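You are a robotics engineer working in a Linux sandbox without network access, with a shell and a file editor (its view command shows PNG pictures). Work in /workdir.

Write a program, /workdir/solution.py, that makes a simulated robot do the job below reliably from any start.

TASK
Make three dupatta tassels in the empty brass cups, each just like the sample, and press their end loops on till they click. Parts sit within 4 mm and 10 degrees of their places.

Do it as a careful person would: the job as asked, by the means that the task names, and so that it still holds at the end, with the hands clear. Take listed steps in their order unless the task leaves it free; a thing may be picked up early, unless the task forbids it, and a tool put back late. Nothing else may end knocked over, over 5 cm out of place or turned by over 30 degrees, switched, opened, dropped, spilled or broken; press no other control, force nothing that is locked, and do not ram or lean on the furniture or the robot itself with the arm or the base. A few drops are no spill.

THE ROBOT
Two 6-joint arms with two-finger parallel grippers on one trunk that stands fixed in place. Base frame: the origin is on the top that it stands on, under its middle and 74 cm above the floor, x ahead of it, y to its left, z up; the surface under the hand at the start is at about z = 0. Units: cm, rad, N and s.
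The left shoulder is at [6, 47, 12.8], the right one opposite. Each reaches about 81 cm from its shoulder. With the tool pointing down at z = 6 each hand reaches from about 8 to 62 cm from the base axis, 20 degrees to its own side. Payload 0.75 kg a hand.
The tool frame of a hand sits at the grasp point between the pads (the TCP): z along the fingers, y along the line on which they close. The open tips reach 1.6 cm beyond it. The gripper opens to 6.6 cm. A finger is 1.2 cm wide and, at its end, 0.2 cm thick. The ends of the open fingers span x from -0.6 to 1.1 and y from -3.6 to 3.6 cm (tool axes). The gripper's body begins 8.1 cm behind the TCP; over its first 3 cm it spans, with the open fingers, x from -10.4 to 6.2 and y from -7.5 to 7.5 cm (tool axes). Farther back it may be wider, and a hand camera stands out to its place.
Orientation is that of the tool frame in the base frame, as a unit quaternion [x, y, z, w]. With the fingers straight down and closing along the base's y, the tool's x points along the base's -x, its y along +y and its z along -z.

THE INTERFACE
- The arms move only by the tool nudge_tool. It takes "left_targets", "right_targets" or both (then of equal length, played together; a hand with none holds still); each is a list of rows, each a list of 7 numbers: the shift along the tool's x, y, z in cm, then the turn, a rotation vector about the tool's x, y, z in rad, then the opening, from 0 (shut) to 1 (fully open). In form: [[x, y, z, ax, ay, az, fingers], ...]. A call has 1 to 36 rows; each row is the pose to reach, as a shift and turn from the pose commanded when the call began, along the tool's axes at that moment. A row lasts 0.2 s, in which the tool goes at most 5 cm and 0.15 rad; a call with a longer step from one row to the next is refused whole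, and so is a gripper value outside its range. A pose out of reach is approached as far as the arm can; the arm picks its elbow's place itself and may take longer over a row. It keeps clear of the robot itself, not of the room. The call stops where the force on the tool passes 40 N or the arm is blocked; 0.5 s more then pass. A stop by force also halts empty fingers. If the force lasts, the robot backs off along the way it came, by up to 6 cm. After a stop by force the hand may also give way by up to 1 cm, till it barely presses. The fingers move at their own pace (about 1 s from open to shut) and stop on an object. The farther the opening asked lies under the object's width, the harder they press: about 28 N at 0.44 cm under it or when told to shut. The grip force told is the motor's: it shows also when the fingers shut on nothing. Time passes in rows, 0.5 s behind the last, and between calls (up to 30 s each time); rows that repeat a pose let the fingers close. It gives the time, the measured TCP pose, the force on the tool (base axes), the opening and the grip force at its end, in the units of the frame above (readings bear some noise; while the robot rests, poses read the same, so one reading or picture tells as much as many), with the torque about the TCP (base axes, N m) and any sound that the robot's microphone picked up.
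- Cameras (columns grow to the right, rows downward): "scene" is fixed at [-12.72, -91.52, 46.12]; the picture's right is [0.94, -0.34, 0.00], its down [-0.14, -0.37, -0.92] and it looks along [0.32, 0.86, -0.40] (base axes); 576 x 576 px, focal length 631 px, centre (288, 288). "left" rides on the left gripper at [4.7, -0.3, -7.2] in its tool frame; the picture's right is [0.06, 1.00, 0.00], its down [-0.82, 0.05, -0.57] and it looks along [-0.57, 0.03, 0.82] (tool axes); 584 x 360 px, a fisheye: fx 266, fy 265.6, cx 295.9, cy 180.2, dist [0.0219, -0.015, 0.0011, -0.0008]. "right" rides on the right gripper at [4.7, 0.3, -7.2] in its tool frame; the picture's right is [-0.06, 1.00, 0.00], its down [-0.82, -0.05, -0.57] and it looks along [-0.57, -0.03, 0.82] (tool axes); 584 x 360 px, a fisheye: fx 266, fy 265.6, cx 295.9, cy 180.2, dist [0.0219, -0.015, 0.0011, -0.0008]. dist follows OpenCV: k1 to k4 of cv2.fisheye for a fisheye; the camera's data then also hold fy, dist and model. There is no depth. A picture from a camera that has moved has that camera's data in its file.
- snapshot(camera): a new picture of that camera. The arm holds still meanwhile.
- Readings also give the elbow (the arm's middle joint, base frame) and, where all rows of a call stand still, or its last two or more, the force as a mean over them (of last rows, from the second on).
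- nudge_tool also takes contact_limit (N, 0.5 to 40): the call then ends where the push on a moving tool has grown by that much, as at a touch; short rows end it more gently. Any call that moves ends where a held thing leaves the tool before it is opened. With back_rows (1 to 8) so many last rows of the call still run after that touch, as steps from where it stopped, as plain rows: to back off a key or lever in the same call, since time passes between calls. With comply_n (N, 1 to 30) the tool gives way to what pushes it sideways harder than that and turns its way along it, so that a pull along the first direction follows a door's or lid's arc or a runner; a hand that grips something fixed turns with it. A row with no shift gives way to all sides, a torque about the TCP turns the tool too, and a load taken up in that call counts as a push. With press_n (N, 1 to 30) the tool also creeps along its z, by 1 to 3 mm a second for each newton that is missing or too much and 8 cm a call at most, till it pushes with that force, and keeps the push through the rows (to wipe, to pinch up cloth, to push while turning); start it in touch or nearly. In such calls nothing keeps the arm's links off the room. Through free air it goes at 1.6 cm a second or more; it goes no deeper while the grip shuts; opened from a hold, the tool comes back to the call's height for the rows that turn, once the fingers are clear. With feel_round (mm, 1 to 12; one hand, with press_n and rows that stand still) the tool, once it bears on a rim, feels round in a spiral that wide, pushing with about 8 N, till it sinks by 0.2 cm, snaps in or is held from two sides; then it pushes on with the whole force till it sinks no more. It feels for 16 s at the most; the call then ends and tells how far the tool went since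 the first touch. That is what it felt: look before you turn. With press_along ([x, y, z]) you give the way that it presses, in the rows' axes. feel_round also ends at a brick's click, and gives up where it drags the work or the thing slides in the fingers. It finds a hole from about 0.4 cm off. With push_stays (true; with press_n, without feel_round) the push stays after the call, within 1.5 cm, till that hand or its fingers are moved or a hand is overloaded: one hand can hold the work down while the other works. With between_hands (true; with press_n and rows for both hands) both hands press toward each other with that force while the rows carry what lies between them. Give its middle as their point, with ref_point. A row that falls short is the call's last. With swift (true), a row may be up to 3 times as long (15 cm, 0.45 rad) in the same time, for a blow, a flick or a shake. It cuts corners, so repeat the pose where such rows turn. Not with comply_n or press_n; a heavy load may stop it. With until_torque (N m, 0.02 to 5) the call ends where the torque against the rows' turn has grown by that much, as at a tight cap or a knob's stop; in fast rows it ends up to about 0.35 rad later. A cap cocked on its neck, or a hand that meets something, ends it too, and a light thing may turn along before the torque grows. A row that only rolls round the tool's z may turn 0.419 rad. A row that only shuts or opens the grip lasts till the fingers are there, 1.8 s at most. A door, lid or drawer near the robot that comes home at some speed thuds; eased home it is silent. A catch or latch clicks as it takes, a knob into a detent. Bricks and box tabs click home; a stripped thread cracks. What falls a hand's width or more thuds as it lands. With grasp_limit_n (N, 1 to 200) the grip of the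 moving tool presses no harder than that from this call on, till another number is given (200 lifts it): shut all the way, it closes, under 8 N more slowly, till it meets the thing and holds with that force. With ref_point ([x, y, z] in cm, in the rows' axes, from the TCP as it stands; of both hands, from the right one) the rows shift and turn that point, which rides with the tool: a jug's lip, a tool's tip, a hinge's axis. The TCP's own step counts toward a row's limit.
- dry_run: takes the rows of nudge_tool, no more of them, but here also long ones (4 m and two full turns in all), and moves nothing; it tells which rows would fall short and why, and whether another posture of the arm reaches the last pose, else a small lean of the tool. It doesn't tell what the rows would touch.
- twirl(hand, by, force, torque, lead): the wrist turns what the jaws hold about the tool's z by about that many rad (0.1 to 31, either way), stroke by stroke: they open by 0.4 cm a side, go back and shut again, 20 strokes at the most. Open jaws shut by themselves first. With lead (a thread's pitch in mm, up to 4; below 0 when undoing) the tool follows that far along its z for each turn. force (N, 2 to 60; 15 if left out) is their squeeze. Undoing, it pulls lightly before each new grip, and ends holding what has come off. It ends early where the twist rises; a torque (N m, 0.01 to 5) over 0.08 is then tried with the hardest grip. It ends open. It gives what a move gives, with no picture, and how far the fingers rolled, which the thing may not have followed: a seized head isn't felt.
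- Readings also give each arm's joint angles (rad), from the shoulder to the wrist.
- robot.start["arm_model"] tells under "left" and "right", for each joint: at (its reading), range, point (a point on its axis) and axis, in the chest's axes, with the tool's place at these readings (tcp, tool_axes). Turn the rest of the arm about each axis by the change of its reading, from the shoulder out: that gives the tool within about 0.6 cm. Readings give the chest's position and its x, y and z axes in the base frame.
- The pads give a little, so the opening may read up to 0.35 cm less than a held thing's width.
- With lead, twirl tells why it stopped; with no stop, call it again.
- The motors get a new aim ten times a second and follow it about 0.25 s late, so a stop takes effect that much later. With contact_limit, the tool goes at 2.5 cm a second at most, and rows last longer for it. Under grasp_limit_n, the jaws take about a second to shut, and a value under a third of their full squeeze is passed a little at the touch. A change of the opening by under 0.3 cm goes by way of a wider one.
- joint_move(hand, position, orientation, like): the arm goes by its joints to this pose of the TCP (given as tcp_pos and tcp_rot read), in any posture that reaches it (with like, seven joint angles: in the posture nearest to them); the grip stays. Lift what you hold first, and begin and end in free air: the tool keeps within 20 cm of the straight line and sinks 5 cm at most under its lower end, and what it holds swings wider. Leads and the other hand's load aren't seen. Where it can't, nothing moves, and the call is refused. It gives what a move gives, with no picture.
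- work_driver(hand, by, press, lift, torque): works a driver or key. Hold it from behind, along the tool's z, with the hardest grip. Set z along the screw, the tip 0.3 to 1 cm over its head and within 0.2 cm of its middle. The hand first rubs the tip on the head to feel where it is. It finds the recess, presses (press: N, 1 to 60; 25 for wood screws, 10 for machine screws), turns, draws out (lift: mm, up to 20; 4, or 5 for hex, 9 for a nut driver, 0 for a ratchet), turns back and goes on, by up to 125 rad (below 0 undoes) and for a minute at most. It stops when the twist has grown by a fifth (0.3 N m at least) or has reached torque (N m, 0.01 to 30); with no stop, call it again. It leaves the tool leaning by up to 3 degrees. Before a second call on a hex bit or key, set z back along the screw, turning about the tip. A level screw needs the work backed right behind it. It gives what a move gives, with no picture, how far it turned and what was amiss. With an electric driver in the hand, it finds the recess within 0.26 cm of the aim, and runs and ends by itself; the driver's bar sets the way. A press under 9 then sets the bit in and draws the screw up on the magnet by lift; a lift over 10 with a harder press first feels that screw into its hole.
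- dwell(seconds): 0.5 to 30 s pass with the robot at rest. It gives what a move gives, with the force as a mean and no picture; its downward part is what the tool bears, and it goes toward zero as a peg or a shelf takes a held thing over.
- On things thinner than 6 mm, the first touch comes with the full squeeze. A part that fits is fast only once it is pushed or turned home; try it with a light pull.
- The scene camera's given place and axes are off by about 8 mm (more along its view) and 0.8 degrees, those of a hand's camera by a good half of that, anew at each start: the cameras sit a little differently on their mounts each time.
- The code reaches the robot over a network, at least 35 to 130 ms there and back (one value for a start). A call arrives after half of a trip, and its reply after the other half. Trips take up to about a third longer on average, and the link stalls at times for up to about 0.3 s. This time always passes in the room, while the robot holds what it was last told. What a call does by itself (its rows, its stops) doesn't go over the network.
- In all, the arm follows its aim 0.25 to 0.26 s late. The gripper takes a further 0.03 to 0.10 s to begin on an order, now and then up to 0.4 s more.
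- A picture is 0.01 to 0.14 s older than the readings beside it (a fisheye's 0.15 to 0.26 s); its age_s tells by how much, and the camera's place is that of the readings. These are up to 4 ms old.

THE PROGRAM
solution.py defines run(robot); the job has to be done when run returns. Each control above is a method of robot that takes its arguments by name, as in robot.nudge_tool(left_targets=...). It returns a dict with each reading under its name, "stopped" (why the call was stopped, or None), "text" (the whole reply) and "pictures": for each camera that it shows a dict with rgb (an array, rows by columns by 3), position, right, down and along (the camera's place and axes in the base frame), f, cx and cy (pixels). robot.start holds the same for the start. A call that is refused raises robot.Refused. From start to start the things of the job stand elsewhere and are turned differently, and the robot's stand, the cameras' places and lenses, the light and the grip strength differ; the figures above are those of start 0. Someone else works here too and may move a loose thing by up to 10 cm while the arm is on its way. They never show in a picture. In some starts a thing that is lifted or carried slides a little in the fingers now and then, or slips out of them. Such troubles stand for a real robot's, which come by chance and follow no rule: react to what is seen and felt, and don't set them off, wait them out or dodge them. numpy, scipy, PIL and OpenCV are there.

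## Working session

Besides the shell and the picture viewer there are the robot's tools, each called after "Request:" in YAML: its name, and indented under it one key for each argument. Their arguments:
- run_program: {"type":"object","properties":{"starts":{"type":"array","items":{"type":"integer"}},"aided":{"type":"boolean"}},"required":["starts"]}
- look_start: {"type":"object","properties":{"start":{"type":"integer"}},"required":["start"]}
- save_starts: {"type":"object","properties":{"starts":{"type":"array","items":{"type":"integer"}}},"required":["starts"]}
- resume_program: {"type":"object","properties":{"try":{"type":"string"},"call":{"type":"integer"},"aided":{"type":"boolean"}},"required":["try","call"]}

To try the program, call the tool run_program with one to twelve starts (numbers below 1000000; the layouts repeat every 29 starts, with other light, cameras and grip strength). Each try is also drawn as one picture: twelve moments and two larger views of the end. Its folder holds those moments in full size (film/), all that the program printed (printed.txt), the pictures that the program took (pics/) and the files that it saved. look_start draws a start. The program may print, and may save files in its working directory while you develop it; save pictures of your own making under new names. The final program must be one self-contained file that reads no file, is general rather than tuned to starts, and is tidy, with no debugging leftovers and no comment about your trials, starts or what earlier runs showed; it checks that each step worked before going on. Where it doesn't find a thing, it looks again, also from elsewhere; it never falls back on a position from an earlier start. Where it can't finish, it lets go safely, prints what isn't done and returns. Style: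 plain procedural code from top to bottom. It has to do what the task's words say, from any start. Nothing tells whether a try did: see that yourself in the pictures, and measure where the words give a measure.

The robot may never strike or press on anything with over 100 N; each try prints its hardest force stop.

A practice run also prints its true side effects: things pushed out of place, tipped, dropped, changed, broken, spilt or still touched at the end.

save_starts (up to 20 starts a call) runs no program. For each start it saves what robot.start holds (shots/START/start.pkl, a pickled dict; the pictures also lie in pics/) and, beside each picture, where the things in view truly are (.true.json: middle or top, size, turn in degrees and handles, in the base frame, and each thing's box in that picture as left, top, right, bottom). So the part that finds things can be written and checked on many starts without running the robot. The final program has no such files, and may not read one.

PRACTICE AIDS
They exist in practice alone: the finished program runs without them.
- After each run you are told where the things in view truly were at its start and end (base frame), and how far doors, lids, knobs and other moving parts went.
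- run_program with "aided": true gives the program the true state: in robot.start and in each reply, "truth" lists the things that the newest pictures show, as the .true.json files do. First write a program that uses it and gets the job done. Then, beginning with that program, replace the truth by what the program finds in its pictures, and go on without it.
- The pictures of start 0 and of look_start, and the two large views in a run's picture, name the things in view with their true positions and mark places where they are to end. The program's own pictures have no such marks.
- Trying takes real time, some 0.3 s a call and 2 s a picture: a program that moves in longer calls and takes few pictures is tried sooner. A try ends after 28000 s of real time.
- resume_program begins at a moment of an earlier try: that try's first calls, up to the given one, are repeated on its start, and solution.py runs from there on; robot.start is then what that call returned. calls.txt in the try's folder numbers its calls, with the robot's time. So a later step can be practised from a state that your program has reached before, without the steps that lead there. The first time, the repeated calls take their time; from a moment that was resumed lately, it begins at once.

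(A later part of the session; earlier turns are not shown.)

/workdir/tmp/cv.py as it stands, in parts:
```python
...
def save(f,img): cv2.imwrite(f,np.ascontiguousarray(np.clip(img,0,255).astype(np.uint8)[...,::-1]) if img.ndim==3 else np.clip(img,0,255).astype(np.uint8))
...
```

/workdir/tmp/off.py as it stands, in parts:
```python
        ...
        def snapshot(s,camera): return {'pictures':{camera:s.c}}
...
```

View /workdir/runs/037_start400/film.png

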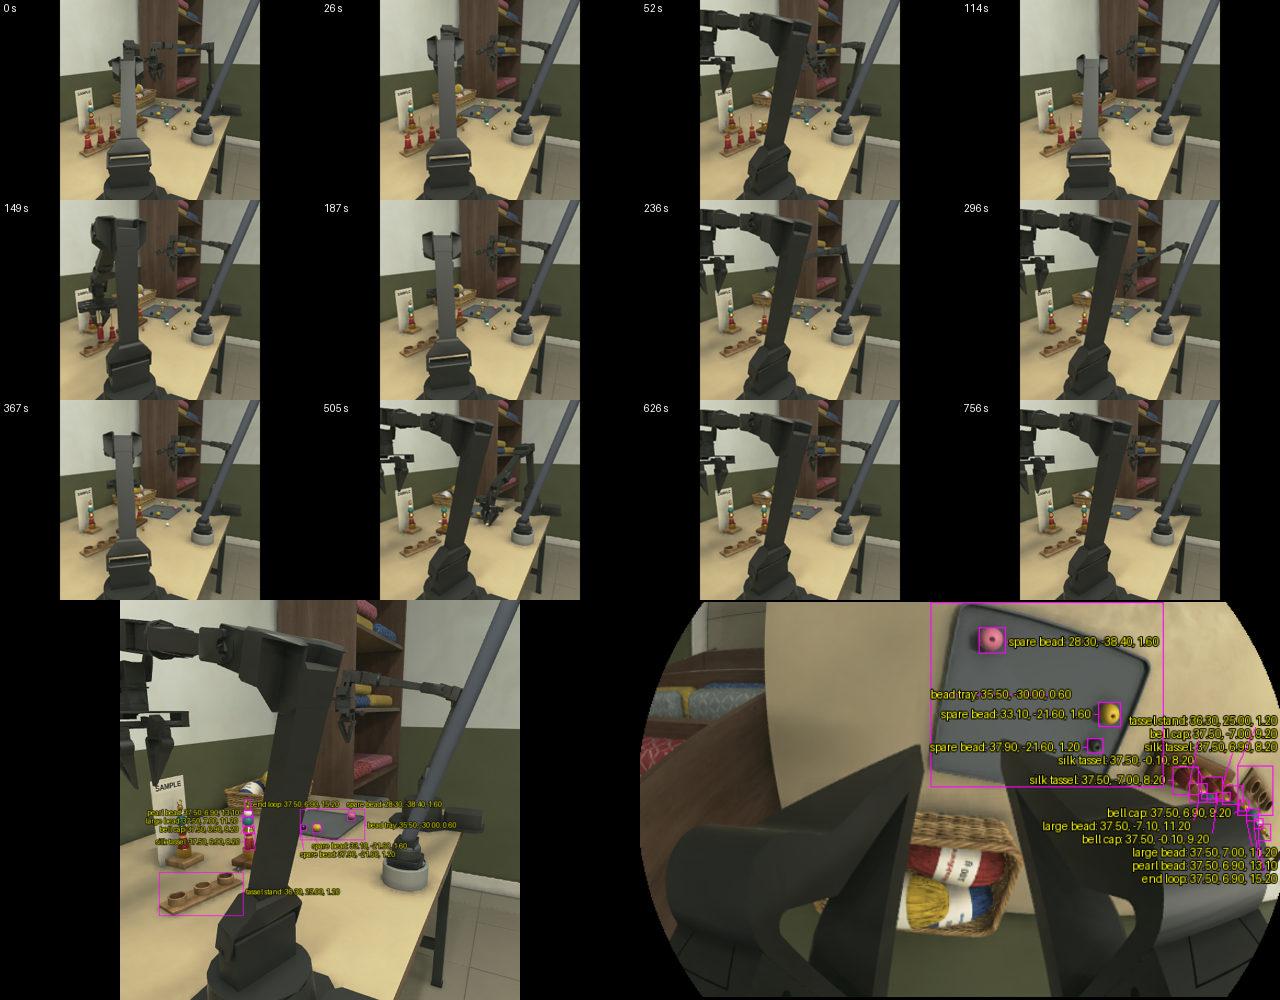

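```bash
cd /workdir; python3 - <<'E'
import glob
from PIL import Image,ImageDraw
P=sorted(glob.glob('runs/037_start400/pics/*.png'),key=lambda p:int(p.split('/')[-1].split('_')[0]))[-15:]
P=[P[i] for i in (0,1,6,7,13,14)]
out=Image.new('RGB',(584*2,360*3))
for i,p in enumerate(P):
    im=Image.open(p).convert('RGB');ImageDraw.Draw(im).text((4,4),p.split('/')[-1],fill='yellow');out.paste(im,((i%2)*584,(i//2)*360))
out.save('tmp/v400.png')
E
```

```text
(no output)
```

View /workdir/tmp/v400.png

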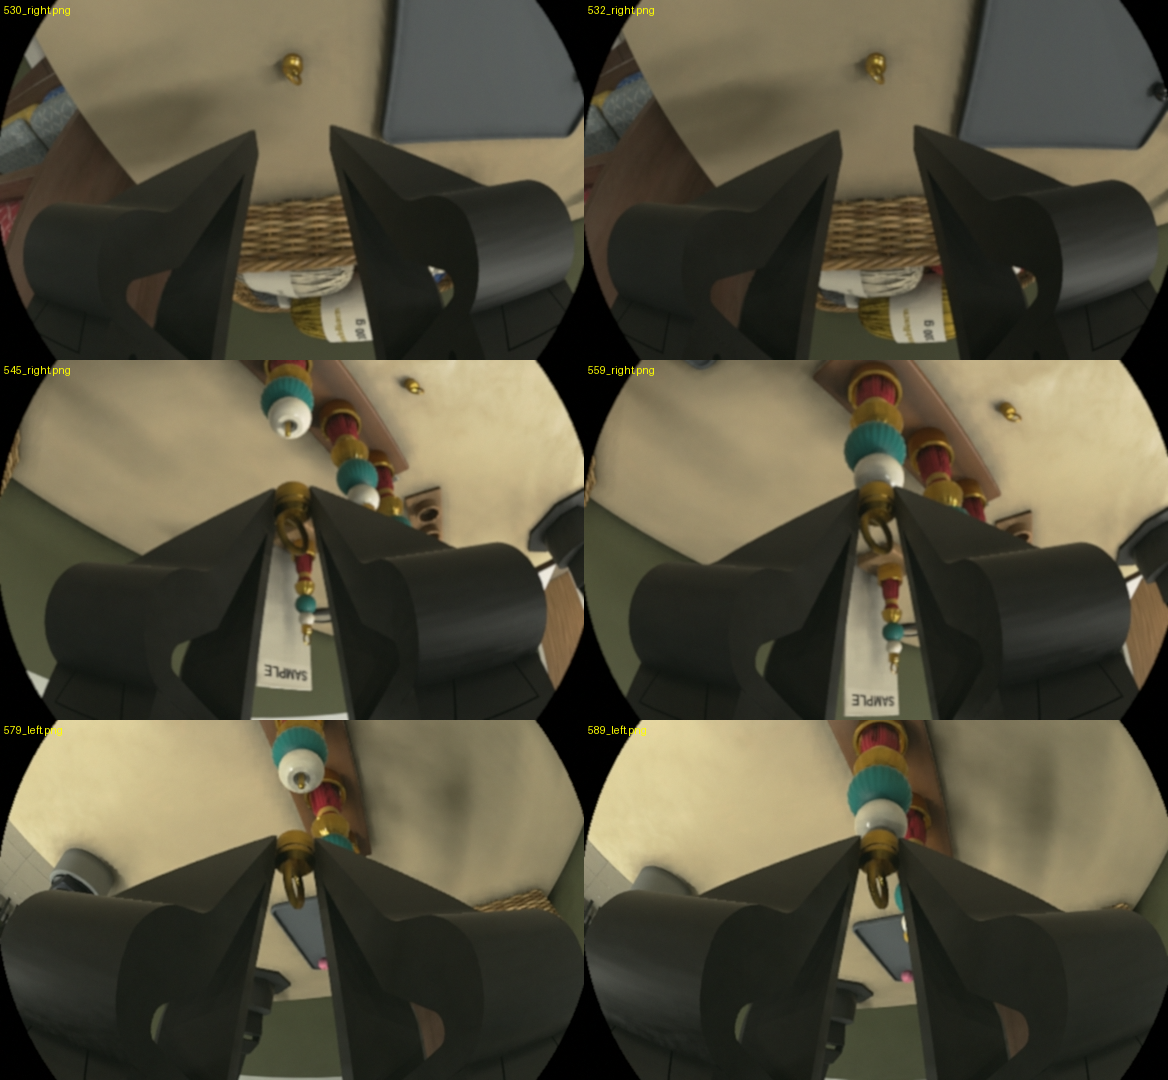

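```bash
cd /workdir; cp solution.py tmp/final_v3.py; cp -r src tmp/src_v12; tail -2 runs/037_start400/calls.txt; cat > solution.py <<'E'
def run(robot):
    robot.nudge_tool(right_targets=[[0, 1.5 * k, -0.2 * k, 0, 0, 0, 1] for k in range(1, 11)])
    robot.snapshot(camera="right")
E
```

```text
547 750.3 s nudge_tool
548 755.7 s nudge_tool
```

Request:
resume_program:
  try: "037_start400"
  call: 548

```text
start 400: the program ran to its end; ended at 755 s after 2 calls; force stops 0; side effects: none; picture: runs/038_start400/film.png
truly, at the start (base frame, cm): silk tassel middle [37.8, 30.5, 7.2], turned -103.0 degrees; bell cap middle [16.8, -7.0, 0.8], turned 29.0 degrees; large bead middle [19.2, -39.0, 1.2], turned 119.0 degrees; pearl bead middle [21.4, -9.1, 0.8], turned 157.0 degrees; silk tassel middle [36.4, 24.8, 7.2], turned -103.0 degrees; bell cap middle [37.9, -37.4, 1.2], turned 33.0 degrees; large bead middle [24.1, -14.1, 1.2], turned -64.0 degrees; pearl bead middle [47.3, -1.5, 0.8], turned -121.0 degrees; silk tassel middle [35.1, 19.2, 7.2], turned -103.0 degrees; bell cap middle [12.9, -16.6, 0.8], turned -113.0 degrees; large bead middle [25.9, -48.3, 1.2], turned 42.0 degrees; pearl bead middle [43.7, -49.5, 0.8], turned -30.0 degrees; end loop middle [33.8, -28.8, 1.7], turned 83.0 degrees; end loop middle [38.9, -48.7, 1.3], turned -141.0 degrees; end loop middle [29.9, 1.9, 1.3], turned -26.0 degrees; spare bead middle [33.1, -21.6, 1.6], turned -90.0 degrees
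truly, at the end (base frame, cm): silk tassel middle [37.6, -6.9, 8.2], turned -134.0 degrees; bell cap middle [37.5, 7.0, 9.2], turned 57.0 degrees; pearl bead middle [37.6, -6.9, 13.1], turned 142.0 degrees; silk tassel middle [37.5, -0.1, 8.2], turned -124.0 degrees; bell cap middle [37.4, -0.1, 9.2], turned 71.0 degrees; large bead middle [37.5, 7.0, 11.2], turned -36.0 degrees; pearl bead middle [37.4, 7.0, 13.1], turned -140.0 degrees; silk tassel middle [37.5, 7.0, 8.2], turned -110.0 degrees; pearl bead middle [37.4, 0.0, 13.1], turned 36.0 degrees; end loop middle [37.5, -0.1, 15.2], turned 91.0 degrees; end loop middle [37.5, 7.0, 15.2], turned -90.0 degrees; spare bead middle [33.1, -21.6, 1.6], turned -90.0 degrees; spare bead middle [28.3, -38.4, 1.6], turned -90.0 degrees; bead tray middle [35.5, -30.0, 0.6], turned -90.0 degrees; spare bead middle [37.9, -21.6, 1.2], turned -90.0 degrees; tassel stand middle [36.3, 25.0, 1.2], turned -103.0 degrees
```

```bash
cd /workdir; cp tmp/final_v3.py solution.py; cmp solution.py runs/037_start411/solution.py && echo restored; ls runs/038_start400/pics | tail -4; python3 - <<'E'
import glob
from PIL import Image
P=sorted(glob.glob('/workdir/runs/038_start400/pics/*right.png'),key=lambda p:int(p.split('/')[-1].split('_')[0]))
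Image.open(P[-1]).convert('RGB').resize((1168,720),Image.LANCZOS).save('/workdir/tmp/v400.png')
E
```

```text
restored
598_right.json
598_right.png
```

View /workdir/tmp/v400.png

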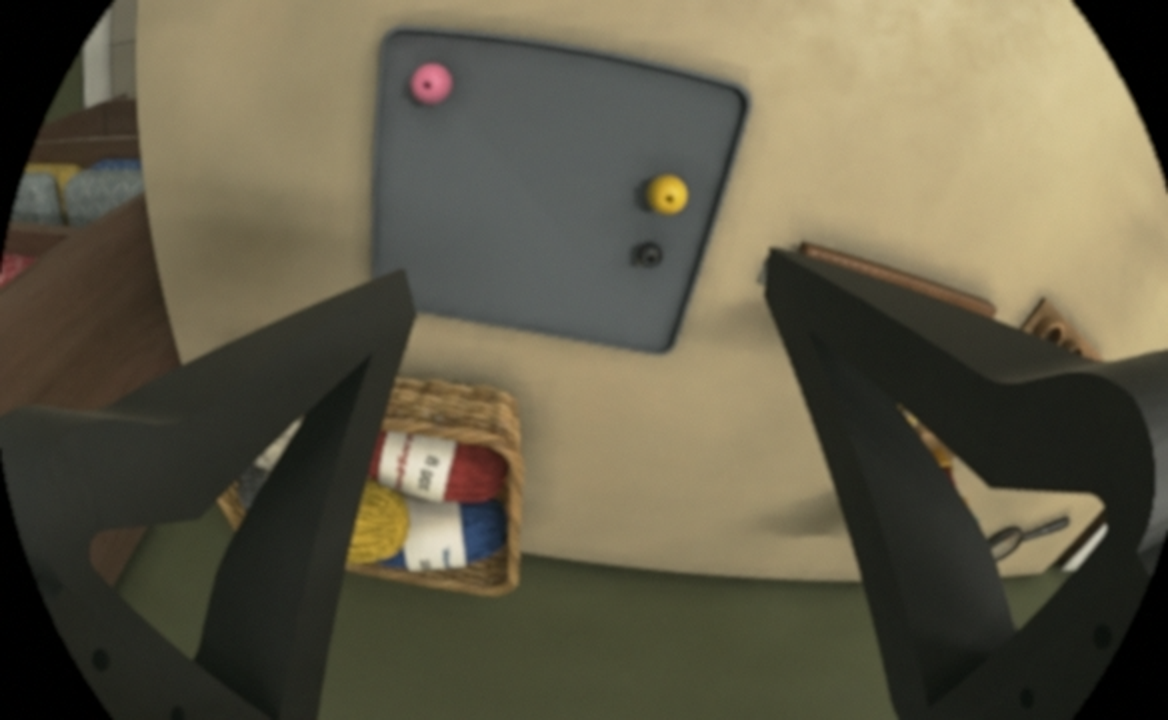

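```bash
cd /workdir; cat > solution.py <<'E'
def run(robot):
    robot.nudge_tool(right_targets=[[0, 1.6 * k, -0.15 * k, 0, 0, 0, 1] for k in range(1, 21)])
    robot.snapshot(camera="right")
E
```

```text
(no output)
```

Request:
resume_program:
  try: "037_start400"
  call: 548

```text
start 400: the program ran to its end; ended at 757 s after 2 calls; force stops 0; side effects: none; picture: runs/039_start400/film.png
truly, at the start (base frame, cm): silk tassel middle [37.8, 30.5, 7.2], turned -103.0 degrees; bell cap middle [16.8, -7.0, 0.8], turned 29.0 degrees; large bead middle [19.2, -39.0, 1.2], turned 119.0 degrees; pearl bead middle [21.4, -9.1, 0.8], turned 157.0 degrees; silk tassel middle [36.4, 24.8, 7.2], turned -103.0 degrees; bell cap middle [37.9, -37.4, 1.2], turned 33.0 degrees; large bead middle [24.1, -14.1, 1.2], turned -64.0 degrees; pearl bead middle [47.3, -1.5, 0.8], turned -121.0 degrees; silk tassel middle [35.1, 19.2, 7.2], turned -103.0 degrees; bell cap middle [12.9, -16.6, 0.8], turned -113.0 degrees; large bead middle [25.9, -48.3, 1.2], turned 42.0 degrees; pearl bead middle [43.7, -49.5, 0.8], turned -30.0 degrees; end loop middle [33.8, -28.8, 1.7], turned 83.0 degrees; end loop middle [38.9, -48.7, 1.3], turned -141.0 degrees; end loop middle [29.9, 1.9, 1.3], turned -26.0 degrees; spare bead middle [33.1, -21.6, 1.6], turned -90.0 degrees
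truly, at the end (base frame, cm): silk tassel middle [37.6, -6.9, 8.2], turned -134.0 degrees; bell cap middle [37.5, 7.0, 9.2], turned 57.0 degrees; large bead middle [37.6, -7.0, 11.2], turned -145.0 degrees; pearl bead middle [37.6, -6.9, 13.1], turned 142.0 degrees; silk tassel middle [37.5, -0.1, 8.2], turned -124.0 degrees; bell cap middle [37.4, -0.1, 9.2], turned 71.0 degrees; large bead middle [37.5, 7.0, 11.2], turned -36.0 degrees; pearl bead middle [37.4, 7.0, 13.1], turned -140.0 degrees; silk tassel middle [37.5, 7.0, 8.2], turned -110.0 degrees; bell cap middle [37.6, -6.9, 9.2], turned -126.0 degrees; large bead middle [37.5, -0.1, 11.2], turned 59.0 degrees; pearl bead middle [37.4, 0.0, 13.1], turned 36.0 degrees; end loop middle [37.5, -0.1, 15.2], turned 91.0 degrees; end loop middle [37.6, -6.9, 15.2], turned -84.0 degrees; end loop middle [37.5, 7.0, 15.2], turned -90.0 degrees; tassel stand middle [36.3, 25.0, 1.2], turned -103.0 degrees
```

```bash
cd /workdir; cp tmp/final_v3.py solution.py; cmp solution.py runs/037_start411/solution.py && echo "final restored"; wc -l solution.py; python3 -c "
import ast;t=ast.parse(open('solution.py').read());print([n.name for n in t.body if isinstance(n,ast.FunctionDef)][-1])"; tail -18 solution.py
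```

```text
final restored
2351 solution.py
run
        print(f"Tassel {number} " + ("is not done; it lacks: " + ", ".join(missing) if missing else "is done."))


def run(robot):
    """Survey the table, build the three tassels, take the hands away and tell how far it got."""
    WORLD["robot"] = robot
    for hand in HANDS:
        load_arm(hand, robot.start)
    try:
        survey()
    except Trouble as trouble:
        print("No tassel is done:", trouble)
        return
    try:
        work()
    finally:
        withdraw()
        report()
```

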